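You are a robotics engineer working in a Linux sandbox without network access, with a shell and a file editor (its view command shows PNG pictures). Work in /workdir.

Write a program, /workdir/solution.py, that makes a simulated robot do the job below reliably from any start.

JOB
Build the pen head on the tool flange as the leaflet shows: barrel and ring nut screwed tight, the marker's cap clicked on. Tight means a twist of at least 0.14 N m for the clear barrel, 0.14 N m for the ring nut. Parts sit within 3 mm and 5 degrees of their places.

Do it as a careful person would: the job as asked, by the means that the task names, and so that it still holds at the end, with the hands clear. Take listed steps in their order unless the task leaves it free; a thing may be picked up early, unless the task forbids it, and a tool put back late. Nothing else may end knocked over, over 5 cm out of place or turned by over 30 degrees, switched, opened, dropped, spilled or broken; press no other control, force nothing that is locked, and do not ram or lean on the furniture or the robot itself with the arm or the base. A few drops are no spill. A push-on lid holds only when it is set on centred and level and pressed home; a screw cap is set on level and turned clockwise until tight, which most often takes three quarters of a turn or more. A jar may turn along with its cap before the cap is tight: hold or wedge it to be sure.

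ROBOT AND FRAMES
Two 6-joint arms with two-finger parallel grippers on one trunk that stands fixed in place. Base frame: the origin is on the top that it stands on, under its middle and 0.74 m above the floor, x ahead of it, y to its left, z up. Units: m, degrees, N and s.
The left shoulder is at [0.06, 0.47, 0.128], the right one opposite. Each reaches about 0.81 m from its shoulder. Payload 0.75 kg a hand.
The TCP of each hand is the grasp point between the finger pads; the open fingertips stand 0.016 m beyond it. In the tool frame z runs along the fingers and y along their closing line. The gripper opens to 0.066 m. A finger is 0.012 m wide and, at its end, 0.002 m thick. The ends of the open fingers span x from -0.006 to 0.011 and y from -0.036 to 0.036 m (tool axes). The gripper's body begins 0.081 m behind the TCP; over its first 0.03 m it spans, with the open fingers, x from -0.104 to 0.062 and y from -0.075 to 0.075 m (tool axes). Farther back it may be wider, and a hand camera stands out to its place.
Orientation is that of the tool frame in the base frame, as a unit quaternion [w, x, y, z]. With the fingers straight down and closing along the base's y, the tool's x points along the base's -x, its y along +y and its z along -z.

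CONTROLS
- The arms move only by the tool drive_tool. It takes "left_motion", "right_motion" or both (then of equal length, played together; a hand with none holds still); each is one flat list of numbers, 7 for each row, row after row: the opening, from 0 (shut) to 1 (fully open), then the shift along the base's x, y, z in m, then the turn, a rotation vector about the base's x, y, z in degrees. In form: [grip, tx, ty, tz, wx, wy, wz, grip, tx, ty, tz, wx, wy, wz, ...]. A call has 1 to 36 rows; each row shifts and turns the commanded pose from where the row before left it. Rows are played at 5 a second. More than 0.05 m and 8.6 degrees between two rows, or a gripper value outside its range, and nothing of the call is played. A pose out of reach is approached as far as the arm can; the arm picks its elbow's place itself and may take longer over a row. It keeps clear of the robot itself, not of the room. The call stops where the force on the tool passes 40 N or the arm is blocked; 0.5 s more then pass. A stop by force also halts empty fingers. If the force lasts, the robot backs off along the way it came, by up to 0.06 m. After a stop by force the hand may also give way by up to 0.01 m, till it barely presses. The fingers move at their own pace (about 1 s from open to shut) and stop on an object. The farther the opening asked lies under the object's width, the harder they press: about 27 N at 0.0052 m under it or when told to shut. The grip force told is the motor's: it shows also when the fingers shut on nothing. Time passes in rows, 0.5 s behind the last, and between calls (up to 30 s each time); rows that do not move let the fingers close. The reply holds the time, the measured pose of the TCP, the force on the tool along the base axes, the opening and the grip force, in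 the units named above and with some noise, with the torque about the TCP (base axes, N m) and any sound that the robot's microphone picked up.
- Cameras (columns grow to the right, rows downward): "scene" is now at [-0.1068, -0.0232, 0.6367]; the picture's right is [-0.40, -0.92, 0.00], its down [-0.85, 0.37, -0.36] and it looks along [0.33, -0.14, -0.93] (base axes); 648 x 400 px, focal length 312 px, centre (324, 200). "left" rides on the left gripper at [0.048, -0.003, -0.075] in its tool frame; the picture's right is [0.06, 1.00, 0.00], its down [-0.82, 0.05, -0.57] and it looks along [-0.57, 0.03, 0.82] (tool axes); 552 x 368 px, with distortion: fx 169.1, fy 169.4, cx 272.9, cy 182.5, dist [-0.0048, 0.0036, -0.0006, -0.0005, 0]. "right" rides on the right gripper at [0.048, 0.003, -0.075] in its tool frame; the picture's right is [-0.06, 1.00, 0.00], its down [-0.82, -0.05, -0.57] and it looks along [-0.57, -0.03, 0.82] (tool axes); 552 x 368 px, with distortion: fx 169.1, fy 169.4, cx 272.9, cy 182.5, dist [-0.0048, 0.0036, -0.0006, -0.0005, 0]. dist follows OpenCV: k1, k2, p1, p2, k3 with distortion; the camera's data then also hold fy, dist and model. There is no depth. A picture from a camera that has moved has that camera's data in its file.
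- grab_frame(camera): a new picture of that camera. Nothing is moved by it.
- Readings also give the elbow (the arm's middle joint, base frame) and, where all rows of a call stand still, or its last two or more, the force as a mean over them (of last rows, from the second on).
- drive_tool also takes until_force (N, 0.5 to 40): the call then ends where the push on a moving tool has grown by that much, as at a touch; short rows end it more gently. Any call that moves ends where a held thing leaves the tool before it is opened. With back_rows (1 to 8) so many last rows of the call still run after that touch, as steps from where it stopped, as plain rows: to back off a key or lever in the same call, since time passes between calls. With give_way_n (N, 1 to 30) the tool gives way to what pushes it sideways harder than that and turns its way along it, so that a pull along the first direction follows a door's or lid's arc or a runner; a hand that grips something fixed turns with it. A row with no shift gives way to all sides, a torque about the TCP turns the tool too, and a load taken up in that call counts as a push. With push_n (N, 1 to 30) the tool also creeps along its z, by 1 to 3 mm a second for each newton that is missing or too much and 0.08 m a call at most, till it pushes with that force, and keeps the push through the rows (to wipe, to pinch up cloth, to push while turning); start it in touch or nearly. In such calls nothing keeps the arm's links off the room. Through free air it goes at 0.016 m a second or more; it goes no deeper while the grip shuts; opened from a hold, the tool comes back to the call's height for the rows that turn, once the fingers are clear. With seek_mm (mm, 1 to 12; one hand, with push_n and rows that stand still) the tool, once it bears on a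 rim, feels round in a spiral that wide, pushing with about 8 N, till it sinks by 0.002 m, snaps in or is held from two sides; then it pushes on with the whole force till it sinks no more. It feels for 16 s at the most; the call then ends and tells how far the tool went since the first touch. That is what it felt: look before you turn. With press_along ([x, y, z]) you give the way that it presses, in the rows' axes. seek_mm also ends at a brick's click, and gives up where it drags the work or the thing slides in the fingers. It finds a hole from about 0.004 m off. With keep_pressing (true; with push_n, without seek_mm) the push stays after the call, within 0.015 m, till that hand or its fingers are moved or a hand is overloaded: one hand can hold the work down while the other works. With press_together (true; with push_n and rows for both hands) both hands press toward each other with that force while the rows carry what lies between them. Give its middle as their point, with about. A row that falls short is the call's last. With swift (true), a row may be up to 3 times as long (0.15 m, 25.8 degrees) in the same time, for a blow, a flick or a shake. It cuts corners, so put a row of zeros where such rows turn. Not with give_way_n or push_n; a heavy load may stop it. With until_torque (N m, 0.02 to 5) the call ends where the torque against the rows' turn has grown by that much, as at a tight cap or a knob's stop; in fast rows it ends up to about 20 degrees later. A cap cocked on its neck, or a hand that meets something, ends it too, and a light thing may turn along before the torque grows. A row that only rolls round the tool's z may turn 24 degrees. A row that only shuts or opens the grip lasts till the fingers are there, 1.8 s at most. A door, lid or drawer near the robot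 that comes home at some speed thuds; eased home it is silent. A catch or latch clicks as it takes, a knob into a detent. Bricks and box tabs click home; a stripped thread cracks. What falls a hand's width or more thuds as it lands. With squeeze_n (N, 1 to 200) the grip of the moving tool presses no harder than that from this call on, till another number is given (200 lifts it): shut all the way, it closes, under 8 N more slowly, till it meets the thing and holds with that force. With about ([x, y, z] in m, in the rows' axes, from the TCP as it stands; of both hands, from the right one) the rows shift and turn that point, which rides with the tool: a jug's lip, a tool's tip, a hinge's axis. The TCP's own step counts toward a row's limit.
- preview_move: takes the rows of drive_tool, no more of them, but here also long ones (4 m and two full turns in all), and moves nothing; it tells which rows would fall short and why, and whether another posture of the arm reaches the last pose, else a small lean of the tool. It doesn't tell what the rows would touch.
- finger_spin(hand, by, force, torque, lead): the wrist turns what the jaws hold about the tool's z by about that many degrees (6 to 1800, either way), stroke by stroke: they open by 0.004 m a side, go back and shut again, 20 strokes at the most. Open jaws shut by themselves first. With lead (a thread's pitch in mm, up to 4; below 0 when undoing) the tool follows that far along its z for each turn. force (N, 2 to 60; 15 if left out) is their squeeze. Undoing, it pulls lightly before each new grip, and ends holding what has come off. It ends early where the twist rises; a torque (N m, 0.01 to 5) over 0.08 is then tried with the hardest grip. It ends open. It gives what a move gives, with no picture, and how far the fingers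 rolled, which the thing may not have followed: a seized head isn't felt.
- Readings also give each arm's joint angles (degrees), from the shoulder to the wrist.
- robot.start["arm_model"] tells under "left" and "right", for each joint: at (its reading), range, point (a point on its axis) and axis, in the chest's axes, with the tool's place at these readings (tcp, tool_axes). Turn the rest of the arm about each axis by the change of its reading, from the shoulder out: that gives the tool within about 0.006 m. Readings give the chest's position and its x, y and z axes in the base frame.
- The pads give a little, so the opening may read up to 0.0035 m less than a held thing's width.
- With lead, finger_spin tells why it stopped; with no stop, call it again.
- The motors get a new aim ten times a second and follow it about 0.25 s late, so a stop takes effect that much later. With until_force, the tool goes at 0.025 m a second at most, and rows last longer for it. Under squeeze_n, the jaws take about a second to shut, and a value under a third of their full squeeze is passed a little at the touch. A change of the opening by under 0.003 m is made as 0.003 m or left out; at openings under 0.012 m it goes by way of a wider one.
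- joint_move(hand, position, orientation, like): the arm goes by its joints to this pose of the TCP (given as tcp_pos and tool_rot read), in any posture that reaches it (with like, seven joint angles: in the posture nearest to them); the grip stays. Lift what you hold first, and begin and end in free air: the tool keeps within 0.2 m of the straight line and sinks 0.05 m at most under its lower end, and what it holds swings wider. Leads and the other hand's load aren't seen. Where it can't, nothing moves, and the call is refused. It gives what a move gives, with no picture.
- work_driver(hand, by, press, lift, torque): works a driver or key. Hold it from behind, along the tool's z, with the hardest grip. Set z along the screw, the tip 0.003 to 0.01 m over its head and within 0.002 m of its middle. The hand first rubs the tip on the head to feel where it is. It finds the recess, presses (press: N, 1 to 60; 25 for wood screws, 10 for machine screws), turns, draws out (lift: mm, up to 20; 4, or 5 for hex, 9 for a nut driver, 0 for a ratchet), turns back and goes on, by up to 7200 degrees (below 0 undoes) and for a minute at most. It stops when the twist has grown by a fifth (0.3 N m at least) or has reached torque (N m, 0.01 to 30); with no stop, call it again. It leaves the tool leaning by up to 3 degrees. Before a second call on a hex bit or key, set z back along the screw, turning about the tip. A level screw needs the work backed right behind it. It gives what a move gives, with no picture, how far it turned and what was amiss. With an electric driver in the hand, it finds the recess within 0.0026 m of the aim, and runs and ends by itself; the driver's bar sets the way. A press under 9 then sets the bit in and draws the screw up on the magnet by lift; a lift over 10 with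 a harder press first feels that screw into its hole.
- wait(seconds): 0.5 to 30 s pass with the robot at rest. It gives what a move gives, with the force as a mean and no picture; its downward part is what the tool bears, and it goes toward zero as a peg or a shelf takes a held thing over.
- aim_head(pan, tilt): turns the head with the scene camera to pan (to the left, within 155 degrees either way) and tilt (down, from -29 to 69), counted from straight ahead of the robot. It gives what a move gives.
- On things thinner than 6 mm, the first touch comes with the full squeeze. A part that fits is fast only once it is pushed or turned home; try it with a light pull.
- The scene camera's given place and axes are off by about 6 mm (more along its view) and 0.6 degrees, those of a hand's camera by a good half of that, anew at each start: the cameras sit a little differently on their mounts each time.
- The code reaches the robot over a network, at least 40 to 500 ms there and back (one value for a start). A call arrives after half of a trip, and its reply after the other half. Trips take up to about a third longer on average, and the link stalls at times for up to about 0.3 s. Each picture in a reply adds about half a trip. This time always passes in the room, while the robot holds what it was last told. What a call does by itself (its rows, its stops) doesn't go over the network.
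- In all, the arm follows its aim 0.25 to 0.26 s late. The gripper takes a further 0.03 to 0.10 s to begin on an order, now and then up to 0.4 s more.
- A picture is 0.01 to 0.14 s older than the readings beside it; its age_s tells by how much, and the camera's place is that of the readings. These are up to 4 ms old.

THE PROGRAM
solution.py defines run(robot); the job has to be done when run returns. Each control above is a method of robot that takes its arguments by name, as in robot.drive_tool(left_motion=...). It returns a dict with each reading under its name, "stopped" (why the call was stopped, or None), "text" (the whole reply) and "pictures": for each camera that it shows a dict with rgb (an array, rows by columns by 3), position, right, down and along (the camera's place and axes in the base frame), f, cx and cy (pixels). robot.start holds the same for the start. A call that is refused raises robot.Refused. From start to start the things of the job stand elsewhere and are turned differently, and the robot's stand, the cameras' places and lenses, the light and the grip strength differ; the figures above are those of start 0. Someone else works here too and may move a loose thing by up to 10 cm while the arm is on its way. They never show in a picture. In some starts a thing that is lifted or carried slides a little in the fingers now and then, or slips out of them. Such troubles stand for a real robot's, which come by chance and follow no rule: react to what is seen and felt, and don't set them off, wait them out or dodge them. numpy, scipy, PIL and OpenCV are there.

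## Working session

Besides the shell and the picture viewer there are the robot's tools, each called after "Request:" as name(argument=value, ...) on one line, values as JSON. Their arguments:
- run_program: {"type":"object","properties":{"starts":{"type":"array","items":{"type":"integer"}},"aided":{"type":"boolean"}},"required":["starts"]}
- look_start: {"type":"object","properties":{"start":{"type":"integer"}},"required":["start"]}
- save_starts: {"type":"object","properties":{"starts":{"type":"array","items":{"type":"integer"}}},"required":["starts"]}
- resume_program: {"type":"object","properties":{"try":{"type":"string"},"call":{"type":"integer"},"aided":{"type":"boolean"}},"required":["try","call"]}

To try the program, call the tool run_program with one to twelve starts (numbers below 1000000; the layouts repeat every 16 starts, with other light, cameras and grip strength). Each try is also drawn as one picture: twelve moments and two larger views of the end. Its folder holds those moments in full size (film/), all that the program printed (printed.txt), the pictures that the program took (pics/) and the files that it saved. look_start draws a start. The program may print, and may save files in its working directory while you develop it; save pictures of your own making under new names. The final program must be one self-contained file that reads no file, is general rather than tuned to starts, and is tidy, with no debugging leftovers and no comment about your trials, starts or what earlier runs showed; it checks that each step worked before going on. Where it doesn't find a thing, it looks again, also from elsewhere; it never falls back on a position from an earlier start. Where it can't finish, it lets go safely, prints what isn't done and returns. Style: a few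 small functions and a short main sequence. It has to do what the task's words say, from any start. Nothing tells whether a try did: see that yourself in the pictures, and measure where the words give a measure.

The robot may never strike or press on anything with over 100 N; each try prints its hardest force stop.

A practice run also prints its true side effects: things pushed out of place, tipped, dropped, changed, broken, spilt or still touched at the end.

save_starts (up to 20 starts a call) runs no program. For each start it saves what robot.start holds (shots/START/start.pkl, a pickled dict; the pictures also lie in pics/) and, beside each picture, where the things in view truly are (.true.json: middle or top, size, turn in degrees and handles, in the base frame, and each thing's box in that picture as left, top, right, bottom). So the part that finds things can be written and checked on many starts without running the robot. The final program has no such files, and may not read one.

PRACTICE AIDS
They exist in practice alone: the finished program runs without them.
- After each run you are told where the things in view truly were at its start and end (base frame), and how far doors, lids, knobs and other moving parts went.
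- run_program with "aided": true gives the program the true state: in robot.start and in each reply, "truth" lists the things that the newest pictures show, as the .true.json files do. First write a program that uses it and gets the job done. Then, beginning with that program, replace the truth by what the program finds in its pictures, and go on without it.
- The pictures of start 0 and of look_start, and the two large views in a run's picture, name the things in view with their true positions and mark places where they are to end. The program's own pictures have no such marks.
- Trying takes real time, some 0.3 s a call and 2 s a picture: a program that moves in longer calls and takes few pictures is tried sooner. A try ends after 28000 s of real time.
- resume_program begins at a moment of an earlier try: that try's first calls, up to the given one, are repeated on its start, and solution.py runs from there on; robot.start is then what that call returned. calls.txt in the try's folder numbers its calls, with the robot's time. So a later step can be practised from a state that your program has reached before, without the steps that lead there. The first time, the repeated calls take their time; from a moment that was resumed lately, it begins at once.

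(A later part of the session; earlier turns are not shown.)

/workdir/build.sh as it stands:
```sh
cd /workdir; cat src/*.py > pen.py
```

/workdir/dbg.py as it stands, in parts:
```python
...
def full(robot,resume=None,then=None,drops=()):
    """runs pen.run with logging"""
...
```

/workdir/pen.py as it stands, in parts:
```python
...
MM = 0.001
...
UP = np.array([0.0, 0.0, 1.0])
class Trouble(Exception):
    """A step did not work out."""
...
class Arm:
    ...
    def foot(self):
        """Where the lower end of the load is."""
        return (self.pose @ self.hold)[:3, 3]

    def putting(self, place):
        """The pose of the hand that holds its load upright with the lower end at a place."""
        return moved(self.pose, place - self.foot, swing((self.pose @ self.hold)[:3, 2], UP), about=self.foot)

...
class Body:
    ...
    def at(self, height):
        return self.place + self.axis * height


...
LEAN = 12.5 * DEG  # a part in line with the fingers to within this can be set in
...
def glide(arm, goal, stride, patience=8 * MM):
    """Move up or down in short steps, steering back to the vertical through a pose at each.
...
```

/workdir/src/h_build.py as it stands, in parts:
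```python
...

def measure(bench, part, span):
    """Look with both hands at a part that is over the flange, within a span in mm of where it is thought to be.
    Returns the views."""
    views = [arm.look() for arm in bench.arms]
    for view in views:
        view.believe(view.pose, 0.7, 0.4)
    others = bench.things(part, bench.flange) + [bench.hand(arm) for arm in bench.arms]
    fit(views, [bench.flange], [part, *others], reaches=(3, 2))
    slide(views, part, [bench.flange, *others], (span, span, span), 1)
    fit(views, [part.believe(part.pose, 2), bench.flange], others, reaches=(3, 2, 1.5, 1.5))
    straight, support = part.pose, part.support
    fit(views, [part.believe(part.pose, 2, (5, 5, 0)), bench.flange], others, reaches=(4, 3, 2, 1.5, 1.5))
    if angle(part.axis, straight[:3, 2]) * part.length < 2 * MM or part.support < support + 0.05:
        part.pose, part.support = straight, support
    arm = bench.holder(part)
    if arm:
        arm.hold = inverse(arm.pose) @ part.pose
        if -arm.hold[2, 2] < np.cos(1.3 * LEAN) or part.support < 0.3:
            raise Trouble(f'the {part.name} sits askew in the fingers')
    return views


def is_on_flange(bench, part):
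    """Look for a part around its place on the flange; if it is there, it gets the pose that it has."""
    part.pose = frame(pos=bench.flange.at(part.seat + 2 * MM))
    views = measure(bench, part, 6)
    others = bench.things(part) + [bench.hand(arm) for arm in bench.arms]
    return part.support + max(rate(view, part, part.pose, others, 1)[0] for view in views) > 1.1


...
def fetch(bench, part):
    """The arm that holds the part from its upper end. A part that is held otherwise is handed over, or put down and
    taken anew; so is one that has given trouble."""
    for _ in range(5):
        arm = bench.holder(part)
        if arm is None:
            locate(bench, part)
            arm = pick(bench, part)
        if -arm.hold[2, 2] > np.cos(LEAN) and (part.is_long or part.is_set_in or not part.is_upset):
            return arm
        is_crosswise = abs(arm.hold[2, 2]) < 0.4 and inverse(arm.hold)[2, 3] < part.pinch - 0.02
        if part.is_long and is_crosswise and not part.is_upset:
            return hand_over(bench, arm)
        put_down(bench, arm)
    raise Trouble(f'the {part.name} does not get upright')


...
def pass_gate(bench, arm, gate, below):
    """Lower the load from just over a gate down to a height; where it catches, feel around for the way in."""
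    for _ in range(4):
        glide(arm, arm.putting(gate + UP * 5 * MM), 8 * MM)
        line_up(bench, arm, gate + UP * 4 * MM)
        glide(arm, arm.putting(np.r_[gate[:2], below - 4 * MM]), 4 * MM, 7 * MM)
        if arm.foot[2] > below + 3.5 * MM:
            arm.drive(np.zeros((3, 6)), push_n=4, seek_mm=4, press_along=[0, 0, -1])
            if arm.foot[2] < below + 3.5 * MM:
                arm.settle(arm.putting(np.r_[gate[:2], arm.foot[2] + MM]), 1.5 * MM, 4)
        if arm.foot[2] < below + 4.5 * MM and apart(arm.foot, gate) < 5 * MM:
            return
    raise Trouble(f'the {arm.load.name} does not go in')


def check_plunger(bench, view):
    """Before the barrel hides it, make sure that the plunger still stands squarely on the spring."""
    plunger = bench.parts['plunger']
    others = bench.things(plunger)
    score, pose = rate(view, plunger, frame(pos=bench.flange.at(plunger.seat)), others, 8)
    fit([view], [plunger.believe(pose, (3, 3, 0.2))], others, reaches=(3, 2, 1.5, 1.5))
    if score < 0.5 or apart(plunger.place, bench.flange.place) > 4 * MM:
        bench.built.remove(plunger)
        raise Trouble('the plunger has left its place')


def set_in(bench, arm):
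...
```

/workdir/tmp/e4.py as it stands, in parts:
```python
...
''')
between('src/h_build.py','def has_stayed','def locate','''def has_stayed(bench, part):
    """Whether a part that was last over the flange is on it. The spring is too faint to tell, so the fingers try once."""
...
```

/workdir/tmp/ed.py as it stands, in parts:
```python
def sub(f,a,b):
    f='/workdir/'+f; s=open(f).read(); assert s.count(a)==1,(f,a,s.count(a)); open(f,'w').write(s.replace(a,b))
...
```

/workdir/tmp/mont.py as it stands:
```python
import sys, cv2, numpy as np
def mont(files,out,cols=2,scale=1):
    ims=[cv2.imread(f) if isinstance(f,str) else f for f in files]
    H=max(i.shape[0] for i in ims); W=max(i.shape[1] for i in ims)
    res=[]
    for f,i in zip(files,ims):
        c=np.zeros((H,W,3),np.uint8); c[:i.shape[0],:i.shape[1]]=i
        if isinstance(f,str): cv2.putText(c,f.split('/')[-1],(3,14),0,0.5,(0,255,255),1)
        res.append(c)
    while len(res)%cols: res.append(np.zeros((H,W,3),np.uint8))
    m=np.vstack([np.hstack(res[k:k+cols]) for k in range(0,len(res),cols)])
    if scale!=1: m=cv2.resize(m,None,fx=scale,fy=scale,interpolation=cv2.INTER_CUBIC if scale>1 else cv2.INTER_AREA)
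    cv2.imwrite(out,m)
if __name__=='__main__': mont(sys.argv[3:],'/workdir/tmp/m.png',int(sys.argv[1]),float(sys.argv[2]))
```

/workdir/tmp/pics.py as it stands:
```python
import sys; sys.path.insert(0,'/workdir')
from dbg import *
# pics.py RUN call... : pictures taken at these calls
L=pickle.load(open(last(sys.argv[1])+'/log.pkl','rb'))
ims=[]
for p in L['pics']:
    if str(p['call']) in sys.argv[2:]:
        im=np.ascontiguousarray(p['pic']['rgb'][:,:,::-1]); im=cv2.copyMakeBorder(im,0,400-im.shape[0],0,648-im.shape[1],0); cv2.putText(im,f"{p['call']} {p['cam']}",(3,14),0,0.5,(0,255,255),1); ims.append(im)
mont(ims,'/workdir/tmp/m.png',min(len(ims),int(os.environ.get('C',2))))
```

```bash
cd /workdir && cp -r src old/src_ctx10 && cat tmp/ed.py && python3 - <<'E'
import sys; sys.path.insert(0,'tmp')
from ed import sub
f='src/h_build.py'
sub(f,'''def measure(bench, part, span):
    """Look with both hands at a part that is over the flange, within a span in mm of where it is thought to be.
    Returns the views."""''','''def measure(bench, part, span, slid=0):
    """Look with both hands at a part that is over the flange, within a span in mm of where it is thought to be,
    and higher or lower by as much as it may have slid. Returns the views."""''')
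sub(f,"(span, span, span), 1)","(span, span, span + slid), 1)")
sub(f,'''    taken anew; so is one that has given trouble."""''','''    taken anew; so is one that has given trouble, a long one after a second try."""''')
sub(f,"(part.is_long or part.is_set_in or not part.is_upset):","(part.is_set_in or len(part.mishaps) <= part.is_long):")
sub(f,'''        glide(arm, arm.putting(gate + UP * 5 * MM), 8 * MM)
''','''        is_free = any(glide(arm, arm.putting(gate + UP * 5 * MM), 8 * MM) for _ in range(2))
        if not is_free and arm.foot[2] > gate[2] + 13 * MM:
            break
''')
sub(f,'''        views = measure(bench, part, 6)
        if part.name == 'barrel':
            check_plunger(bench, views[bench.arms.index(arm.twin)])
''','''        views = measure(bench, part, 6, 30 if part.mishaps else 0)
        if part.name == 'barrel':
            gates[0] = (gates[0] + check_plunger(bench, views[bench.arms.index(arm.twin)])) / 2
''')
sub(f,'''    """Before the barrel hides it, make sure that the plunger still stands squarely on the spring."""''','''    """Before the barrel hides it, make sure that the plunger still stands squarely on the spring; returns its top."""''')
sub(f,'''        raise Trouble('the plunger has left its place')
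''','''        raise Trouble('the plunger has left its place')
    return plunger.at(plunger.length)
''')
E
sh build.sh; diff old/src_ctx10/h_build.py src/h_build.py; grep -n "is_upset\|\.mishaps" src/*.py
```

```text
def sub(f,a,b):
    f='/workdir/'+f; s=open(f).read(); assert s.count(a)==1,(f,a,s.count(a)); open(f,'w').write(s.replace(a,b))
def between(f,a,b,new):
    f='/workdir/'+f; s=open(f).read(); i=s.index(a); j=s.index(b,i) if b else len(s); open(f,'w').write(s[:i]+new+s[j:])
16,18c16,18
< def measure(bench, part, span):
<     """Look with both hands at a part that is over the flange, within a span in mm of where it is thought to be.
<     Returns the views."""
---
> def measure(bench, part, span, slid=0):
>     """Look with both hands at a part that is over the flange, within a span in mm of where it is thought to be,
>     and higher or lower by as much as it may have slid. Returns the views."""
24c24
<     slide(views, part, [bench.flange, *others], (span, span, span), 1)
---
>     slide(views, part, [bench.flange, *others], (span, span, span + slid), 1)
78c78
<     taken anew; so is one that has given trouble."""
---
>     taken anew; so is one that has given trouble, a long one after a second try."""
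84c84
<         if -arm.hold[2, 2] > np.cos(LEAN) and (part.is_long or part.is_set_in or not part.is_upset):
---
>         if -arm.hold[2, 2] > np.cos(LEAN) and (part.is_set_in or len(part.mishaps) <= part.is_long):
108c108,110
<         glide(arm, arm.putting(gate + UP * 5 * MM), 8 * MM)
---
>         is_free = any(glide(arm, arm.putting(gate + UP * 5 * MM), 8 * MM) for _ in range(2))
>         if not is_free and arm.foot[2] > gate[2] + 13 * MM:
>             break
121c123
<     """Before the barrel hides it, make sure that the plunger still stands squarely on the spring."""
---
>     """Before the barrel hides it, make sure that the plunger still stands squarely on the spring; returns its top."""
128a131
>     return plunger.at(plunger.length)
143c146
<         views = measure(bench, part, 6)
---
>         views = measure(bench, part, 6, 30 if part.mishaps else 0)
145c148
<             check_plunger(bench, views[bench.arms.index(arm.twin)])
---
>             gates[0] = (gates[0] + check_plunger(bench, views[bench.arms.index(arm.twin)])) / 2
src/b_arm.py:30:        self.heard, self.mishaps, self.trail = '', [], []
src/b_arm.py:140:        gaps = [pose_gap(pose, other) for other in self.mishaps]
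src/d_zparts.py:21:        self.known, self.is_set_in, self.is_upset = False, False, False
src/d_zparts.py:22:        self.mishaps, self.taken_at = [], []
src/d_zparts.py:38:        return [other for other in self.mishaps if apart(apply(pose, UP * self.mark), apply(other, UP * self.mark)) < 0.025]
src/d_zparts.py:42:        return sum(pose[:3, 2] @ other[:3, 2] > 0.9 for other in self.mishaps_near(pose)) + (pose[:3, 2] @ self.laid < -0.5)
src/f_bench.py:130:                    heapq.heappush(queue, (cost + 0.015 * arm.mishaps_at(poses[-1]), True, index))
src/f_bench.py:175:            arm.mishaps.append(arm.pose)
src/f_bench.py:177:            part.mishaps.append(part.pose)
src/f_bench.py:178:        part.is_upset = True
src/f_bench.py:191:        found = ranked((score * 0.75 ** len(part.mishaps_near(pose)), pose) for score, pose in spot(view, part, self.things(part))
src/f_bench.py:214:        part.mishaps = []
src/g_hands.py:173:    part.mishaps, part.laid = [], np.zeros(3)
src/g_hands.py:203:    part.is_upset, part.laid = True, part.axis * [1, 1, 0]
src/h_build.py:50:        part.known = len(part.mishaps_near(part.pose)) < 2
src/h_build.py:69:    if part not in bench.racked and (part.is_upset or part.axis[2] < 0.9 and not part.is_long):
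src/h_build.py:73:    part.is_upset = False
src/h_build.py:84:        if -arm.hold[2, 2] > np.cos(LEAN) and (part.is_set_in or len(part.mishaps) <= part.is_long):
src/h_build.py:87:        if part.is_long and is_crosswise and not part.is_upset:
src/h_build.py:146:        views = measure(bench, part, 6, 30 if part.mishaps else 0)
```

```bash
cd /workdir && python3 - <<'E'
import sys; sys.path.insert(0,'tmp')
from ed import sub
f='src/h_build.py'
sub(f,'''        if -arm.hold[2, 2] > np.cos(LEAN) and (part.is_set_in or len(part.mishaps) <= part.is_long):
''','''        is_trusted = part.is_set_in or not part.is_upset or part.is_long and len(part.mishaps) < 2
        if -arm.hold[2, 2] > np.cos(LEAN) and is_trusted:
''')
E
sh build.sh; cat > solution.py <<'E'
import sys; sys.path[:0]=['/workdir','/workdir/tmp']
import dbg, os
def run(robot):
    s=os.getcwd().split('start')[-1]
    dbg.full(robot, resume=('063_start855','pre_barrel_319') if s.startswith('855') else ('063_start858','pre_marker_363'))
E
```

```text
(no output)
```

Request:
resume_program(try="063_start855", call=319, aided=true)

```text
start 855: the program ran to its end; ended at 1935 s after 904 calls; force stops 0; side effects: none; picture: runs/064_start855/film.png
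truly, at the start (base frame, m): long spring middle [0.19, -0.111, 0.012], turned 101.0 degrees; brass plunger middle [-0.045, -0.203, 0.012], turned -53.0 degrees; purple ink marker middle [0.147, -0.2, 0.068], turned -90.0 degrees; guide bush middle [0.164, 0.051, 0.008], turned 138.0 degrees; clear barrel middle [0.036, 0.162, 0.017], turned -52.0 degrees; ring nut middle [0.003, -0.125, 0.01], turned 60.0 degrees; purple marker cap middle [0.148, -0.26, 0.057], turned -90.0 degrees; leaflet middle [0.323, -0.016, 0.133], turned -90.0 degrees
truly, at the end (base frame, m): long spring middle [0.117, -0.03, 0.044], turned 42.0 degrees; brass plunger middle [0.022, -0.044, 0.011], turned 74.0 degrees; purple ink marker middle [0.147, -0.2, 0.068], turned -90.0 degrees; guide bush middle [0.164, 0.051, 0.008], turned 138.0 degrees; clear barrel middle [0.094, 0.125, 0.05], turned -42.0 degrees; ring nut middle [0.003, -0.125, 0.01], turned 60.0 degrees; purple marker cap middle [0.148, -0.26, 0.057], turned -90.0 degrees; leaflet middle [0.323, -0.016, 0.133], turned -90.0 degrees
truly, parts that move: light switch rocker turns from -7 (shut) to 7 (open) degrees: 7 at the start, 7 to 7 on the way, 7 at the end
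```

Request:
resume_program(try="063_start858", call=363, aided=true)

```text
start 858: the program ran to its end; ended at 1072 s after 355 calls; force stops 0; side effects: none; picture: runs/065_start858/film.png
truly, at the start (base frame, m): long spring middle [0.033, 0.201, 0.012], turned -143.0 degrees; brass plunger middle [0.081, -0.203, 0.012], turned 161.0 degrees; purple ink marker middle [0.147, -0.2, 0.068], turned -90.0 degrees; guide bush middle [0.205, 0.042, 0.008], turned -88.0 degrees; clear barrel middle [0.105, 0.096, 0.017], turned -65.0 degrees; ring nut middle [0.205, -0.326, 0.01], turned -41.0 degrees; purple marker cap middle [0.148, -0.26, 0.057], turned -90.0 degrees; leaflet middle [0.345, -0.027, 0.133], turned -91.0 degrees
truly, at the end (base frame, m): long spring middle [0.117, -0.031, 0.044], turned -84.0 degrees; brass plunger middle [0.117, -0.03, 0.068], turned 50.0 degrees; purple ink marker middle [0.117, -0.03, 0.126], turned -168.0 degrees; clear barrel middle [0.117, -0.03, 0.072], turned 61.0 degrees; ring nut middle [0.117, -0.03, 0.125], turned -81.0 degrees; purple marker cap middle [0.118, -0.03, 0.179], turned -120.0 degrees; leaflet middle [0.345, -0.027, 0.133], turned -91.0 degrees; light switch rocker middle [0.435, -0.63, 0.403], turned to 7.0 degrees (shut -7.0, open 7.0)
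truly, parts that move: light switch rocker turns from -7 (shut) to 7 (open) degrees: 7 at the start, 7 to 7 on the way, 7 at the end
```

```bash
cd /workdir && cp pen.py solution.py; grep -v "settle\|glide True\|try_travel\|begin" runs/064_start855/out.txt | cut -c1-170 | head -90; echo; grep -v "settle\|glide True\|try_travel\|begin" runs/065_start858/out.txt | cut -c1-170 | head -24
```

```text
[319] MARK pre_barrel
[319] set_in  left
[326]   fit1 barrel s0.27 [ -3.6  -3.1 113.1] ax[ 0.1 -1. ] T[  0.7  -3.1 111. ] t6 flange s0.91
[326]   fit2 barrel s0.87 [ -3.8  -2.4 109.8] ax[5.9 0.4] T[ -4.4  -4.3 111.3] t6 flange s0.90
[326]   fit3 plunger s0.05 [ 9.6  6.4 56. ] ax[ 0. -0.] T[-95.3 -14.   -1.1] t90
[326]   TROUBLE in set_in : the plunger has left its place
[326] PRINT Setback: the plunger has left its place.
[326] back_off 
[335] MARK pre_plunger
[335] put_down  left
[353] locate  plunger
[360]   fit4 plunger s0.12 [ 8.5 -0.8 55.8] ax[0. 0.] T[-95.3 -14.   -1.1] t90 flange s0.80
[360]   fit5 plunger s0.13 [11.  -1.9 54.8] ax[3.7 0.7] T[-96.1 -14.1  -1. ] t90 flange s0.81
[360]     is_on_flange False
[367]     find nut [-115.2  -96.1    0.1] ax[0. 0.] T[-114.3  -95.    -0.1] t0
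[367]     find barrel [-23.7 155.9   0. ] ax[0. 0.] T[-23.3 155.    0. ] t0
[367]     find bush [47.8 81.9  0.1] ax[0. 0.] T[46.7 81.  -0.1] t0
[367]     find plunger NOT FOUND
[367] search  plunger
[370]     find plunger NOT FOUND
[373]     find plunger NOT FOUND
[376]     find plunger [-110.5  -72.1   20. ] ax[0. 0.] T[-95.3 -14.   -1.1] t90
[388]     identify 1.15
[388]   TROUBLE in locate : the plunger is not where it was seen
[388] PRINT Setback: the plunger is not where it was seen.
[388] back_off 
[390] MARK pre_plunger_390
[390] locate  plunger
[391]     find nut [-114.2  -96.1    0.1] ax[0. 0.] T[-114.3  -95.    -0.1] t0
[391]     find barrel [-23.7 155.9   0. ] ax[0. 0.] T[-23.3 155.    0. ] t0
[391]     find bush [47.8 81.9  0.1] ax[0. 0.] T[46.7 81.  -0.1] t0
[391]     find plunger NOT FOUND
[391] search  plunger
[394]     find plunger NOT FOUND
[397]     find plunger NOT FOUND
[400]     find plunger [-110.7  -73.3   20. ] ax[0. 0.] T[-95.3 -14.   -1.1] t90
[412]     identify 1.18
[412]   TROUBLE in locate : the plunger is not where it was seen
[412] PRINT Setback: the plunger is not where it was seen.
[412] back_off 
[414] MARK pre_plunger_414
[414] locate  plunger
[415]     find nut [-114.2  -96.1    0.1] ax[0. 0.] T[-114.3  -95.    -0.1] t0
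[415]     find barrel [-23.3 156.6   0. ] ax[0. 0.] T[-23.3 155.    0. ] t0
[415]     find bush [55.1 88.7 10. ] ax[-36.7 -36.7] T[51.9 86.2  4.6] t0
[415]     find plunger NOT FOUND
[415] search  plunger
[418]     find plunger NOT FOUND
[421]     find plunger NOT FOUND
[424]     find plunger [-133.5  -92.7   30.4] ax[55.3 14.8] T[-106.9  -17.1   11. ] t90
[436]     identify 1.08
[436]   TROUBLE in locate : the plunger is not where it was seen
[436] PRINT Setback: the plunger is not where it was seen.
[436] back_off 
[438] MARK pre_plunger_438
[438] locate  plunger
[439]     find nut [-117.7  -91.3   24.1] ax[0. 0.] T[-114.3  -95.    -0.1] t0
[439]     find barrel [-23.3 156.6   0. ] ax[0. 0.] T[-23.3 155.    0. ] t0
[439]     find bush [55.1 88.7 10. ] ax[-36.7 -36.7] T[51.9 86.2  4.6] t0
[439]     find plunger NOT FOUND
[439] search  plunger
[442]     find plunger NOT FOUND
[445]     find plunger NOT FOUND
[448]     find plunger [-109.1 -107.5   10.4] ax[28.6 49.6] T[-101.3  -24.4   11. ] t90
[462]     identify 1.50
[462]   TROUBLE in locate : the plunger is not where it was seen
[462] PRINT Setback: the plunger is not where it was seen.
[462] back_off 
[464] MARK pre_plunger_464
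[464] locate  plunger
[465]     find nut [-117.7  -91.3   24.1] ax[0. 0.] T[-114.3  -95.    -0.1] t0
[465]     find barrel [-23.7 155.9   0. ] ax[0. 0.] T[-23.3 155.    0. ] t0
[465]     find bush [55.1 88.7 10. ] ax[-36.7 -36.7] T[51.9 86.2  4.6] t0
[465]     find plunger NOT FOUND
[465] search  plunger
[468]     find plunger NOT FOUND
[471]     find plunger NOT FOUND
[474]     find plunger [-108.9  -71.3   20. ] ax[0. 0.] T[-95.3 -14.   -1.1] t90
[486]     identify 1.10
[486]   TROUBLE in locate : the plunger is not where it was seen
[486] PRINT Setback: the plunger is not where it was seen.
[486] back_off 
[488] MARK pre_plunger_488
[488] locate  plunger
[489]     find nut [-114.2  -96.1    0.1] ax[0. 0.] T[-114.3  -95.    -0.1] t0
[489]     find barrel [-23.7 155.9   0. ] ax[0. 0.] T[-23.3 155.    0. ] t0
[489]     find bush [47.8 81.9  0.1] ax[0. 0.] T[46.7 81.  -0.1] t0
[489]     find plunger NOT FOUND
[489] search  plunger
[492]     find plunger NOT FOUND

[363] MARK pre_marker
[363] set_in  right
[370]   fit1 marker s0.35 [  6.7  -2.8 111.8] ax[-1.   1.3] T[  8.8 -11.4 109. ] t10 flange s0.96
[370]   fit2 marker s0.41 [  7.4  -5.6 108.9] ax[-1.6  2.8] T[  9.5 -13.1 109.1] t10 flange s0.96
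[370] pass_gate  right  
[378]   fit3 marker s0.19 [  2.5  -1.  123.1] ax[0.4 0.2] T[  4.3  -9.2 125. ] t9 flange s0.97
[378]   fit4 marker s0.49 [  7.5  -5.4 123.5] ax[-3.8  2.5] T[  8.9 -11.8 125.2] t9 flange s0.98
[385]   fit5 marker s0.44 [ -0.4  -0.6 128.3] ax[ 0.1 -0.1] T[  0.6  -5.9 126. ] t5 flange s0.97
[385]   fit6 marker s0.80 [ -0.8 -11.4 126.3] ax[0.1 5.5] T[  0.6 -12.1 126.3] t5 flange s0.98
[390]   fit7 marker s0.80 [  0.3  -0.1 125.7] ax[-0.   0.1] T[  1.7  -1.1 127. ] t0 flange s0.98
[390]   fit8 marker s0.81 [  0.3  -0.  125.7] ax[-0.  -0.1] T[  1.7  -0.9 127. ] t0 flange s0.98
[395] pass_gate  right  
[400]   fit9 marker s0.66 [ 1.1 -0.  83.3] ax[-0.   0.1] T[ 1.7 -0.1 86. ] t0 flange s0.98
[400]   fit10 marker s0.70 [ 0.6  0.2 83.1] ax[ 0.4 -0.1] T[ 1.3  0.1 86. ] t0 flange s0.98
[406]   fit11 marker s0.68 [-0.1  0.4 83.9] ax[-0.  0.] T[ 0.7 -0.  87. ] t1 flange s0.97
[406]   fit12 marker s0.67 [-0.6  1.2 83.6] ax[ 0.4 -0.4] T[ 0.2  0.5 87. ] t1 flange s0.97
[414] rise  right marker
[419] inspect  right marker
[423]   fit13 marker s0.80 [-0.5  1.1 60.9] ax[-0.  0.] T[ 0.7  1.  62. ] t0 flange s0.97
[423]   fit14 marker s0.79 [-0.1  1.  61.1] ax[-0.3  0.1] T[ 1.   0.9 62. ] t0 flange s0.97
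[423]     is_on_flange True
[427] MARK pre_bush
[427] locate  bush
[428]     find nut [  87.9 -300.1    0.1] ax[0. 0.] T[  87.7 -296.    -0.1] t0
```

```bash
cd /workdir && grep -n "TRUNK" -A8 src/c_shapes.py | head -30; python3 tmp/pics.py 064_start855 367 376 380 383 2>&1 | tail -2; ls runs/064_start855/pics | head -40 | tr '\n' ' '
```

```text
51:TRUNK = [rod(None, 52, 0, 45, sides=12), rod(None, 42, 45, 95, sides=12),
52-         taper(None, ((-22, 24), (-22, 22), 70), ((-240, -195), (-22, 22), 600)),
53-         *[rod(None, radius, 0, height, at=(60, y), sides=12) for y in (-470, 470) for radius, height in ((92, 22), (66, 150))]]
1004_right.json 1004_right.png 1009_right.json 1009_right.png 1014_scene.json 1014_scene.png 1017_left.json 1017_left.png 1020_left.json 1020_left.png 1023_left.json 1023_left.png 1026_left.json 1026_left.png 1031_right.json 1031_right.png 1036_right.json 1036_right.png 1039_right.json 1039_right.png 1044_scene.json 1044_scene.png 1047_left.json 1047_left.png 1050_left.json 1050_left.png 1053_left.json 1053_left.png 1056_left.json 1056_left.png 1061_right.json 1061_right.png 1066_right.json 1066_right.png 1071_right.json 1071_right.png 1076_scene.json 1076_scene.png 1079_left.json 1079_left.png 
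```

View /workdir/tmp/m.png

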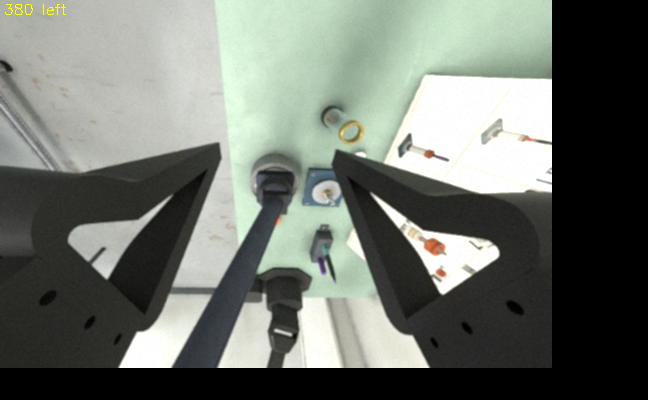

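```bash
cd /workdir && cat > solution.py <<'E'
import sys; sys.path[:0]=['/workdir','/workdir/tmp']
import dbg, os
def run(robot):
    dbg.full(robot, resume=('063_start855','pre_barrel_205'))
E
```

```text
(no output)
```

Request:
resume_program(try="063_start855", call=205, aided=true)

```text
start 855: the program ran to its end; ended at 1221 s after 570 calls; force stops 0; side effects: none; picture: runs/066_start855/film.png
truly, at the start (base frame, m): long spring middle [0.19, -0.111, 0.012], turned 101.0 degrees; brass plunger middle [-0.045, -0.203, 0.012], turned -53.0 degrees; purple ink marker middle [0.147, -0.2, 0.068], turned -90.0 degrees; guide bush middle [0.164, 0.051, 0.008], turned 138.0 degrees; clear barrel middle [0.036, 0.162, 0.017], turned -52.0 degrees; ring nut middle [0.003, -0.125, 0.01], turned 60.0 degrees; purple marker cap middle [0.148, -0.26, 0.057], turned -90.0 degrees; leaflet middle [0.323, -0.016, 0.133], turned -90.0 degrees
truly, at the end (base frame, m): long spring middle [0.117, -0.03, 0.044], turned 69.0 degrees; brass plunger middle [0.117, -0.03, 0.068], turned -138.0 degrees; purple ink marker middle [0.117, -0.03, 0.126], turned -131.0 degrees; clear barrel middle [0.117, -0.03, 0.072], turned 52.0 degrees; ring nut middle [0.117, -0.03, 0.125], turned 30.0 degrees; purple marker cap middle [0.118, -0.03, 0.179], turned -90.0 degrees; leaflet middle [0.323, -0.016, 0.133], turned -90.0 degrees; light switch rocker middle [0.435, -0.63, 0.403], turned to 7.0 degrees (shut -7.0, open 7.0)
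truly, parts that move: light switch rocker turns from -7 (shut) to 7 (open) degrees: 7 at the start, 7 to 7 on the way, 7 at the end
```

```bash
cd /workdir && cp pen.py solution.py; grep -v "settle\|try_travel\|begin" runs/066_start855/out.txt | cut -c1-170 | sed -n 18,50p
```

```text
[255]   fit6 barrel s0.83 [ 41.6  74.8 168.4] ax[-27.2  30.4] T[ 40.4  76.4 169.9] t45
[263]     close_on left w0.029 F33.5
[267] set_in  left
[275]   fit7 barrel s0.77 [-1.9  2.4 94.2] ax[-0.9 -1.4] T[-2.5  1.2 95. ] t2 flange s0.87
[275]   fit8 barrel s0.79 [-2.   2.7 93.9] ax[-0.5 -1.7] T[-2.8  1.5 95. ] t2 flange s0.86
[275]   fit9 plunger s0.72 [-2.1 -3.2 56. ] ax[ 0. -0.] T[-2.3 -3.  56. ] t0
[275] pass_gate  left  
[277]     glide True n2 gap[-0.1  0.3  0.7] f[1.2, -10.2, 1.4] foot 84.4
[279]   fit10 barrel s0.79 [-1.1 -1.9 84.5] ax[ 0.  -0.1] T[-1.3 -2.9 86. ] t1 flange s0.87
[279]   fit11 barrel s0.80 [-1.2 -1.7 84.3] ax[ 0.4 -0.3] T[-1.7 -2.7 86. ] t1 flange s0.87
[286]     glide True n7 gap[0.1 0.3 0.8] f[-1.8, 7.2, -0.8] foot 65.3
[286] pass_gate  left  
[291]     glide True n5 gap[-0.8 -0.2 -0.1] f[-0.5, 2.7, 0.4] foot 38.1
[296]   fit12 barrel s0.75 [ 1.2 -1.9 36. ] ax[ 0.1 -0.2] T[ 0.6 -2.8 38. ] t1 flange s0.89
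[296]   fit13 barrel s0.77 [ 1.3 -2.  36. ] ax[0.1 0.1] T[ 0.6 -3.  38. ] t1 flange s0.89
[302]   fit14 barrel s0.76 [-0.5  1.  37.2] ax[ 0.3 -0. ] T[-1.5  0.  39. ] t1 flange s0.91
[302]   fit15 barrel s0.76 [-0.5  1.  37.2] ax[ 0.3 -0. ] T[-1.6  0.  39. ] t1 flange s0.91
[305]   fit16 barrel s0.77 [-0.1 -1.4 37.5] ax[0.3 0.6] T[-0.5 -2.5 39. ] t1 flange s0.90
[305]   fit17 barrel s0.78 [-0.2 -1.4 37.5] ax[0.4 0.5] T[-0.6 -2.5 39. ] t1 flange s0.90
[314]     glide False n9 gap[ 0.1 -1.1 -2.3] f[-0.8, 15.4, 5.3] foot 24.8
[314] screw  left barrel
[322]     close_on left w0.029 F25.3
[323]     twist 165 got 164.4 m0.1 w0.029 
[328]     close_on left w0.0284 F25.5
[329]     twist 165 got 164.5 m0.11 w0.0284 
[334]     close_on left w0.029 F25.8
[335]     twist 165 got 164.4 m0.12 w0.0287 
[339]     close_on left w0.029 F24.4
[340]     twist 165 got 164.9 m0.09 w0.029 
[347]     close_on left w0.029 F25.9
[348]     twist 165 got 164.6 m0.11 w0.029 
[352]     close_on left w0.0287 F23.9
[353]     twist 165 got 164.9 m0.06 w0.0284 
```

```bash
cd /workdir && cmp pen.py solution.py && cp solution.py old/solution_067.py && grep -n "import\|open(\|print(" solution.py; python3 -m pyflakes solution.py 2>&1 | head; awk 'length>130' solution.py | wc -l
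```

```text
6:import collections
7:import heapq
8:import itertools
10:import cv2
11:import numpy as np
12:from scipy.optimize import least_squares
13:from scipy.spatial import ConvexHull
14:from scipy.spatial.transform import Rotation
1608:            print(f'Setback: {trouble}.')
1629:        print(f'Stopped: {trouble}.')
1631:    print('Not fitted: ' + ', '.join(names) if names else 'The pen head is built.')
python3.13: No module named pyflakes
0
```

Request:
run_program(starts=[900,901,902,903,904,905,906,907,908,909,910,911])

```text
start 900: the program ran to its end; ended at 1191 s after 806 calls; force stops 0; side effects: none; picture: runs/067_start900/film.png
truly, at the start (base frame, m): long spring middle [0.086, -0.136, 0.012], turned 104.0 degrees; brass plunger middle [0.139, 0.176, 0.012], turned 139.0 degrees; purple ink marker middle [0.147, -0.2, 0.068], turned -90.0 degrees; guide bush middle [0.061, -0.274, 0.008], turned -143.0 degrees; clear barrel middle [0.046, 0.136, 0.017], turned -32.0 degrees; ring nut middle [0.064, -0.19, 0.01], turned 105.0 degrees; purple marker cap middle [0.148, -0.26, 0.057], turned -90.0 degrees; leaflet middle [0.293, 0.011, 0.133], turned -85.0 degrees
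truly, at the end (base frame, m): long spring middle [0.117, -0.031, 0.044], turned 28.0 degrees; brass plunger middle [0.118, -0.03, 0.068], turned -175.0 degrees; purple ink marker middle [0.117, -0.03, 0.126], turned -162.0 degrees; clear barrel middle [0.117, -0.03, 0.072], turned 46.0 degrees; ring nut middle [0.117, -0.03, 0.125], turned 145.0 degrees; purple marker cap middle [0.118, -0.031, 0.179], turned -119.0 degrees; leaflet middle [0.293, 0.011, 0.133], turned -85.0 degrees
truly, parts that move: light switch rocker turns from -7 (shut) to 7 (open) degrees: 7 at the start, 7 to 7 on the way, 7 at the end
Setback: the spring is no longer where it was seen.
Setback: the barrel does not go in.
The pen head is built.

start 901: the program ran to its end; ended at 1344 s after 743 calls; force stops 0; side effects: none; picture: runs/067_start901/film.png
truly, at the start (base frame, m): long spring middle [0.192, 0.109, 0.012], turned -17.0 degrees; brass plunger middle [0.039, 0.226, 0.012], turned 16.0 degrees; purple ink marker middle [0.147, -0.2, 0.068], turned -90.0 degrees; guide bush middle [0.198, -0.008, 0.008], turned -20.0 degrees; clear barrel middle [0.168, -0.094, 0.017], turned 17.0 degrees; ring nut middle [0.035, -0.188, 0.01], turned -69.0 degrees; purple marker cap middle [0.148, -0.26, 0.057], turned -90.0 degrees; leaflet middle [0.336, -0.04, 0.133], turned -91.0 degrees
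truly, at the end (base frame, m): long spring middle [0.117, -0.031, 0.044], turned 21.0 degrees; brass plunger middle [0.117, -0.029, 0.068], turned 82.0 degrees; purple ink marker middle [0.117, -0.029, 0.126], turned -128.0 degrees; clear barrel middle [0.117, -0.03, 0.072], turned -80.0 degrees; ring nut middle [0.117, -0.03, 0.125], turned 48.0 degrees; purple marker cap middle [0.118, -0.029, 0.179], turned -90.0 degrees; leaflet middle [0.336, -0.04, 0.133], turned -91.0 degrees; light switch rocker middle [0.435, -0.63, 0.403], turned to 7.0 degrees (shut -7.0, open 7.0)
truly, parts that move: light switch rocker turns from -7 (shut) to 7 (open) degrees: 7 at the start, 7 to 7 on the way, 7 at the end
The pen head is built.

start 902: the program ran to its end; ended at 1015 s after 746 calls; force stops 0; side effects: none; picture: runs/067_start902/film.png
truly, at the start (base frame, m): long spring middle [0.054, 0.278, 0.012], turned 118.0 degrees; brass plunger middle [-0.056, 0.161, 0.012], turned 116.0 degrees; purple ink marker middle [0.147, -0.15, 0.068], turned -90.0 degrees; guide bush middle [0.013, -0.188, 0.008], turned -97.0 degrees; clear barrel middle [0.105, 0.093, 0.017], turned -8.0 degrees; ring nut middle [-0.014, -0.103, 0.01], turned -130.0 degrees; purple marker cap middle [0.148, -0.21, 0.057], turned -90.0 degrees; leaflet middle [0.312, -0.102, 0.133], turned -91.0 degrees
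truly, at the end (base frame, m): long spring middle [0.117, 0.02, 0.044], turned -174.0 degrees; brass plunger middle [0.118, 0.02, 0.068], turned -163.0 degrees; purple ink marker middle [0.117, 0.02, 0.126], turned -141.0 degrees; clear barrel middle [0.117, 0.02, 0.072], turned 93.0 degrees; ring nut middle [0.117, 0.02, 0.125], turned -32.0 degrees; purple marker cap middle [0.119, 0.02, 0.179], turned -89.0 degrees; leaflet middle [0.312, -0.102, 0.133], turned -91.0 degrees; light switch rocker middle [0.435, -0.58, 0.403], turned to 7.0 degrees (shut -7.0, open 7.0)
truly, parts that move: light switch rocker turns from -7 (shut) to 7 (open) degrees: 7 at the start, 7 to 7 on the way, 7 at the end
The pen head is built.

start 903: the program ran to its end; ended at 1110 s after 723 calls; force stops 0; side effects: none; picture: runs/067_start903/film.png
truly, at the start (base frame, m): long spring middle [0.19, -0.111, 0.012], turned 101.0 degrees; brass plunger middle [-0.045, -0.203, 0.012], turned -53.0 degrees; purple ink marker middle [0.147, -0.2, 0.068], turned -90.0 degrees; guide bush middle [0.164, 0.051, 0.008], turned 138.0 degrees; clear barrel middle [0.036, 0.162, 0.017], turned -52.0 degrees; ring nut middle [0.003, -0.125, 0.01], turned 60.0 degrees; purple marker cap middle [0.148, -0.26, 0.057], turned -90.0 degrees
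truly, at the end (base frame, m): long spring middle [0.118, -0.03, 0.044], turned 69.0 degrees; brass plunger middle [0.117, -0.03, 0.068], turned -135.0 degrees; purple ink marker middle [0.117, -0.03, 0.126], turned -130.0 degrees; clear barrel middle [0.117, -0.03, 0.072], turned 93.0 degrees; ring nut middle [0.117, -0.03, 0.125], turned 31.0 degrees; purple marker cap middle [0.118, -0.03, 0.179], turned -90.0 degrees; leaflet middle [0.323, -0.016, 0.133], turned -90.0 degrees; light switch rocker middle [0.435, -0.63, 0.403], turned to 7.0 degrees (shut -7.0, open 7.0)
truly, parts that move: light switch rocker turns from -7 (shut) to 7 (open) degrees: 7 at the start, 7 to 7 on the way, 7 at the end
The pen head is built.

start 904: the program ran to its end; ended at 1143 s after 763 calls; force stops 0; side effects: none; picture: runs/067_start904/film.png
truly, at the start (base frame, m): long spring middle [0.077, -0.105, 0.012], turned 62.0 degrees; brass plunger middle [-0.033, 0.165, 0.012], turned 55.0 degrees; purple ink marker middle [0.147, -0.15, 0.068], turned -90.0 degrees; guide bush middle [0.189, -0.186, 0.008], turned -14.0 degrees; clear barrel middle [0.19, 0.008, 0.017], turned -97.0 degrees; ring nut middle [0.185, 0.135, 0.01], turned 21.0 degrees; purple marker cap middle [0.148, -0.21, 0.057], turned -90.0 degrees; leaflet middle [0.344, 0.049, 0.133], turned -92.0 degrees
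truly, at the end (base frame, m): long spring middle [0.117, 0.019, 0.044], turned -6.0 degrees; brass plunger middle [0.118, 0.02, 0.068], turned 135.0 degrees; purple ink marker middle [0.117, 0.02, 0.126], turned -136.0 degrees; clear barrel middle [0.117, 0.02, 0.072], turned 90.0 degrees; ring nut middle [0.117, 0.02, 0.125], turned 61.0 degrees; purple marker cap middle [0.118, 0.02, 0.179], turned -90.0 degrees; leaflet middle [0.344, 0.049, 0.133], turned -92.0 degrees; light switch rocker middle [0.435, -0.58, 0.403], turned to 7.0 degrees (shut -7.0, open 7.0)
truly, parts that move: light switch rocker turns from -7 (shut) to 7 (open) degrees: 7 at the start, 7 to 7 on the way, 7 at the end
The pen head is built.

start 905: the program ran to its end; ended at 1791 s after 1989 calls; force stops 0; side effects: none; picture: runs/067_start905/film.png
truly, at the start (base frame, m): long spring middle [0.135, 0.184, 0.012], turned -130.0 degrees; brass plunger middle [0.088, 0.107, 0.012], turned 111.0 degrees; purple ink marker middle [0.147, -0.2, 0.068], turned -90.0 degrees; guide bush middle [0.158, 0.081, 0.008], turned 36.0 degrees; clear barrel middle [0.088, -0.15, 0.017], turned -65.0 degrees; ring nut middle [0.108, -0.358, 0.01], turned 6.0 degrees; purple marker cap middle [0.148, -0.26, 0.057], turned -90.0 degrees; leaflet middle [0.348, -0.01, 0.133], turned -89.0 degrees
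truly, at the end (base frame, m): long spring middle [0.117, -0.031, 0.044], turned -70.0 degrees; brass plunger middle [0.118, -0.03, 0.068], turned 162.0 degrees; purple ink marker middle [0.117, -0.03, 0.126], turned -132.0 degrees; clear barrel middle [0.117, -0.03, 0.072], turned 11.0 degrees; ring nut middle [0.117, -0.03, 0.125], turned -64.0 degrees; purple marker cap middle [0.118, -0.03, 0.179], turned -89.0 degrees; leaflet middle [0.348, -0.01, 0.133], turned -89.0 degrees; light switch rocker middle [0.435, -0.63, 0.403], turned to 7.0 degrees (shut -7.0, open 7.0)
truly, parts that move: light switch rocker turns from -7 (shut) to 7 (open) degrees: 7 at the start, 7 to 7 on the way, 7 at the end
Setback: the spring is no longer where it was seen.
The pen head is built.

start 906: the program ran to its end; ended at 1142 s after 755 calls; force stops 0; side effects: none; picture: runs/067_start906/film.png
truly, at the start (base frame, m): long spring middle [0.033, 0.201, 0.012], turned -143.0 degrees; brass plunger middle [0.081, -0.203, 0.012], turned 161.0 degrees; purple ink marker middle [0.147, -0.2, 0.068], turned -90.0 degrees; guide bush middle [0.205, 0.042, 0.008], turned -88.0 degrees; clear barrel middle [0.105, 0.096, 0.017], turned -65.0 degrees; ring nut middle [0.205, -0.326, 0.01], turned -41.0 degrees; purple marker cap middle [0.148, -0.26, 0.057], turned -90.0 degrees; leaflet middle [0.345, -0.027, 0.133], turned -91.0 degrees
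truly, at the end (base frame, m): long spring middle [0.117, -0.03, 0.044], turned -86.0 degrees; brass plunger middle [0.117, -0.029, 0.068], turned 137.0 degrees; purple ink marker middle [0.117, -0.03, 0.126], turned -130.0 degrees; clear barrel middle [0.117, -0.03, 0.072], turned 74.0 degrees; ring nut middle [0.117, -0.03, 0.125], turned -51.0 degrees; purple marker cap middle [0.118, -0.031, 0.179], turned -87.0 degrees; leaflet middle [0.345, -0.027, 0.133], turned -91.0 degrees; light switch rocker middle [0.435, -0.63, 0.403], turned to 7.0 degrees (shut -7.0, open 7.0)
truly, parts that move: light switch rocker turns from -7 (shut) to 7 (open) degrees: 7 at the start, 7 to 7 on the way, 7 at the end
The pen head is built.

start 907: the program ran to its end; ended at 1073 s after 766 calls; force stops 0; side effects: none; picture: runs/067_start907/film.png
truly, at the start (base frame, m): long spring middle [0.023, 0.102, 0.012], turned 55.0 degrees; brass plunger middle [0.048, 0.261, 0.012], turned -1.0 degrees; purple ink marker middle [0.147, -0.2, 0.068], turned -90.0 degrees; guide bush middle [-0.028, -0.084, 0.008], turned -31.0 degrees; clear barrel middle [0.111, 0.109, 0.017], turned 160.0 degrees; ring nut middle [0.053, -0.167, 0.01], turned 40.0 degrees; purple marker cap middle [0.148, -0.26, 0.057], turned -90.0 degrees; leaflet middle [0.339, -0.085, 0.133], turned -91.0 degrees
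truly, at the end (base frame, m): long spring middle [0.117, -0.03, 0.044], turned -5.0 degrees; brass plunger middle [0.117, -0.03, 0.068], turned 59.0 degrees; purple ink marker middle [0.117, -0.03, 0.126], turned -131.0 degrees; clear barrel middle [0.117, -0.03, 0.072], turned -18.0 degrees; ring nut middle [0.117, -0.03, 0.125], turned 174.0 degrees; purple marker cap middle [0.118, -0.03, 0.179], turned -90.0 degrees; leaflet middle [0.339, -0.085, 0.133], turned -91.0 degrees; light switch rocker middle [0.435, -0.63, 0.403], turned to 7.0 degrees (shut -7.0, open 7.0)
truly, parts that move: light switch rocker turns from -7 (shut) to 7 (open) degrees: 7 at the start, 7 to 7 on the way, 7 at the end
The pen head is built.

start 908: the program ran to its end; ended at 1027 s after 701 calls; force stops 0; side effects: none; picture: runs/067_start908/film.png
truly, at the start (base frame, m): long spring middle [0.103, 0.12, 0.012], turned 70.0 degrees; brass plunger middle [-0.037, 0.196, 0.012], turned -159.0 degrees; purple ink marker middle [0.147, -0.2, 0.068], turned -90.0 degrees; guide bush middle [0.066, -0.181, 0.008], turned -101.0 degrees; clear barrel middle [0.074, 0.207, 0.017], turned 46.0 degrees; ring nut middle [0.022, -0.096, 0.01], turned 87.0 degrees; purple marker cap middle [0.148, -0.26, 0.057], turned -90.0 degrees; leaflet middle [0.339, -0.045, 0.133], turned -91.0 degrees
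truly, at the end (base frame, m): long spring middle [0.116, -0.03, 0.044], turned 115.0 degrees; brass plunger middle [0.118, -0.03, 0.068], turned -75.0 degrees; purple ink marker middle [0.117, -0.03, 0.126], turned -140.0 degrees; clear barrel middle [0.117, -0.03, 0.072], turned -20.0 degrees; ring nut middle [0.117, -0.03, 0.125], turned 46.0 degrees; purple marker cap middle [0.118, -0.03, 0.179], turned -90.0 degrees; leaflet middle [0.339, -0.045, 0.133], turned -91.0 degrees; light switch rocker middle [0.435, -0.63, 0.403], turned to 7.0 degrees (shut -7.0, open 7.0)
truly, parts that move: light switch rocker turns from -7 (shut) to 7 (open) degrees: 7 at the start, 7 to 7 on the way, 7 at the end
The pen head is built.

start 909: the program ran to its end; ended at 1170 s after 800 calls; force stops 0; side effects: none; picture: runs/067_start909/film.png
truly, at the start (base frame, m): long spring middle [0.011, 0.16, 0.012], turned -117.0 degrees; brass plunger middle [0.014, 0.115, 0.012], turned -52.0 degrees; purple ink marker middle [0.147, -0.2, 0.068], turned -90.0 degrees; guide bush middle [0.264, -0.279, 0.008], turned 2.0 degrees; clear barrel middle [0.095, -0.117, 0.017], turned 156.0 degrees; ring nut middle [0.155, 0.076, 0.01], turned -43.0 degrees; purple marker cap middle [0.148, -0.26, 0.057], turned -90.0 degrees
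truly, at the end (base frame, m): long spring middle [0.118, -0.03, 0.044], turned -46.0 degrees; brass plunger middle [0.118, -0.03, 0.068], turned -20.0 degrees; purple ink marker middle [0.117, -0.03, 0.126], turned -129.0 degrees; clear barrel middle [0.117, -0.03, 0.072], turned -98.0 degrees; ring nut middle [0.117, -0.03, 0.125], turned -34.0 degrees; purple marker cap middle [0.119, -0.03, 0.179], turned -90.0 degrees; leaflet middle [0.322, -0.003, 0.133], turned -91.0 degrees; light switch rocker middle [0.435, -0.63, 0.403], turned to 7.0 degrees (shut -7.0, open 7.0)
truly, parts that move: light switch rocker turns from -7 (shut) to 7 (open) degrees: 7 at the start, 7 to 7 on the way, 7 at the end
Setback: the nut is no longer where it was seen.
The pen head is built.

start 910: the program ran to its end; ended at 1094 s after 783 calls; force stops 0; side effects: none; picture: runs/067_start910/film.png
truly, at the start (base frame, m): long spring middle [0.105, -0.066, 0.012], turned 74.0 degrees; brass plunger middle [0.002, 0.33, 0.012], turned -180.0 degrees; purple ink marker middle [0.147, -0.15, 0.068], turned -90.0 degrees; guide bush middle [-0.023, -0.243, 0.008], turned -23.0 degrees; clear barrel middle [0.095, 0.154, 0.017], turned 130.0 degrees; ring nut middle [0.278, -0.219, 0.01], turned 47.0 degrees; purple marker cap middle [0.148, -0.21, 0.057], turned -90.0 degrees; leaflet middle [0.29, 0.067, 0.133], turned -90.0 degrees
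truly, at the end (base frame, m): long spring middle [0.116, 0.02, 0.044], turned -6.0 degrees; brass plunger middle [0.117, 0.021, 0.068], turned -91.0 degrees; purple ink marker middle [0.117, 0.02, 0.126], turned -129.0 degrees; clear barrel middle [0.117, 0.02, 0.072], turned -91.0 degrees; ring nut middle [0.117, 0.02, 0.125], turned 138.0 degrees; purple marker cap middle [0.118, 0.02, 0.179], turned -90.0 degrees; leaflet middle [0.29, 0.067, 0.133], turned -90.0 degrees; light switch rocker middle [0.435, -0.58, 0.403], turned to 7.0 degrees (shut -7.0, open 7.0)
truly, parts that move: light switch rocker turns from -7 (shut) to 7 (open) degrees: 7 at the start, 7 to 7 on the way, 7 at the end
Setback: the barrel is no longer where it was seen.
The pen head is built.

start 911: the program ran to its end; ended at 1256 s after 699 calls; force stops 0; side effects: none; picture: runs/067_start911/film.png
truly, at the start (base frame, m): long spring middle [0.196, -0.14, 0.012], turned -148.0 degrees; brass plunger middle [0.042, 0.092, 0.012], turned 154.0 degrees; purple ink marker middle [0.147, -0.2, 0.068], turned -90.0 degrees; guide bush middle [0.103, -0.133, 0.008], turned -115.0 degrees; clear barrel middle [0.156, 0.187, 0.017], turned -65.0 degrees; ring nut middle [-0.002, -0.105, 0.01], turned 118.0 degrees; purple marker cap middle [0.148, -0.26, 0.057], turned -90.0 degrees; leaflet middle [0.348, -0.051, 0.133], turned -89.0 degrees
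truly, at the end (base frame, m): long spring middle [0.117, -0.029, 0.044], turned 163.0 degrees; brass plunger middle [0.118, -0.03, 0.068], turned -154.0 degrees; purple ink marker middle [0.117, -0.03, 0.126], turned -128.0 degrees; clear barrel middle [0.117, -0.03, 0.072], turned 91.0 degrees; ring nut middle [0.117, -0.03, 0.125], turned -81.0 degrees; purple marker cap middle [0.119, -0.03, 0.179], turned -90.0 degrees; leaflet middle [0.348, -0.051, 0.133], turned -89.0 degrees; light switch rocker middle [0.435, -0.63, 0.403], turned to 7.0 degrees (shut -7.0, open 7.0)
truly, parts that move: light switch rocker turns from -7 (shut) to 7 (open) degrees: 7 at the start, 7 to 7 on the way, 7 at the end
The pen head is built.
```

```bash
cd /workdir && ls runs/067_start900; head -c 1500 runs/067_start900/calls.txt; echo; cat runs/067_start900/printed.txt; grep -n "seek" runs/067_start9*/calls.txt | cut -c1-220 | head -20
```

```text
calls.txt
film
film.png
pics
printed.txt
solution.py
1 1.5 s drive_tool
2 3.0 s drive_tool
3 3.2 s preview_move
4 5.5 s drive_tool
5 5.7 s preview_move
6 8.0 s drive_tool
7 8.1 s grab_frame
8 13.2 s drive_tool
9 13.4 s grab_frame
10 16.1 s drive_tool
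11 16.3 s grab_frame
12 18.9 s drive_tool
13 19.1 s grab_frame
14 23.4 s drive_tool
15 23.6 s grab_frame
16 26.4 s drive_tool
17 26.6 s grab_frame
18 29.1 s drive_tool
19 29.2 s grab_frame
20 31.3 s drive_tool
21 33.8 s drive_tool
22 36.7 s drive_tool
23 36.9 s grab_frame
24 40.5 s drive_tool
25 40.6 s grab_frame
26 43.9 s drive_tool
27 44.1 s grab_frame
28 49.0 s drive_tool
29 49.1 s grab_frame
30 52.5 s drive_tool
31 52.7 s grab_frame
32 55.5 s drive_tool
33 55.7 s grab_frame
34 58.5 s drive_tool
35 61.0 s drive_tool
36 61.4 s grab_frame
37 75.1 s drive_tool
38 75.4 s preview_move
39 75.6 s preview_move
40 78.5 s drive_tool
41 80.2 s drive_tool
42 80.4 s grab_frame
43 83.9 s preview_move
44 84.1 s preview_move
45 85.6 s drive_tool
46 87.1 s drive_tool
47 88.0 s drive_tool
48 88.2 s grab_frame
49 89.4 s drive_tool
50 90.7 s drive_tool
51 92.2 s drive_tool
52 93.5 s drive_tool
53 94.8 s drive_tool
54 96.1 s drive_tool
55 97.4 s drive_tool
56 98.7 s drive_tool
57 100.0 s drive_tool
58 101.3 s drive_tool
59 102.6 s drive_tool
60 103.9 s drive_tool
61 105.2 s drive_tool
62 106.5 s drive_tool
63 107.8 s drive_tool
64 108.7 s drive_tool
65 108.9 s preview_move
66 111.4 s drive_tool
67 111.6 s grab_frame
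68 118.5 s drive_tool
69 118.8 s preview_move
70 121.7 s drive_tool
71 121.9 s grab_
Setback: the spring is no longer where it was seen.
Setback: the barrel does not go in.
The pen head is built.
```

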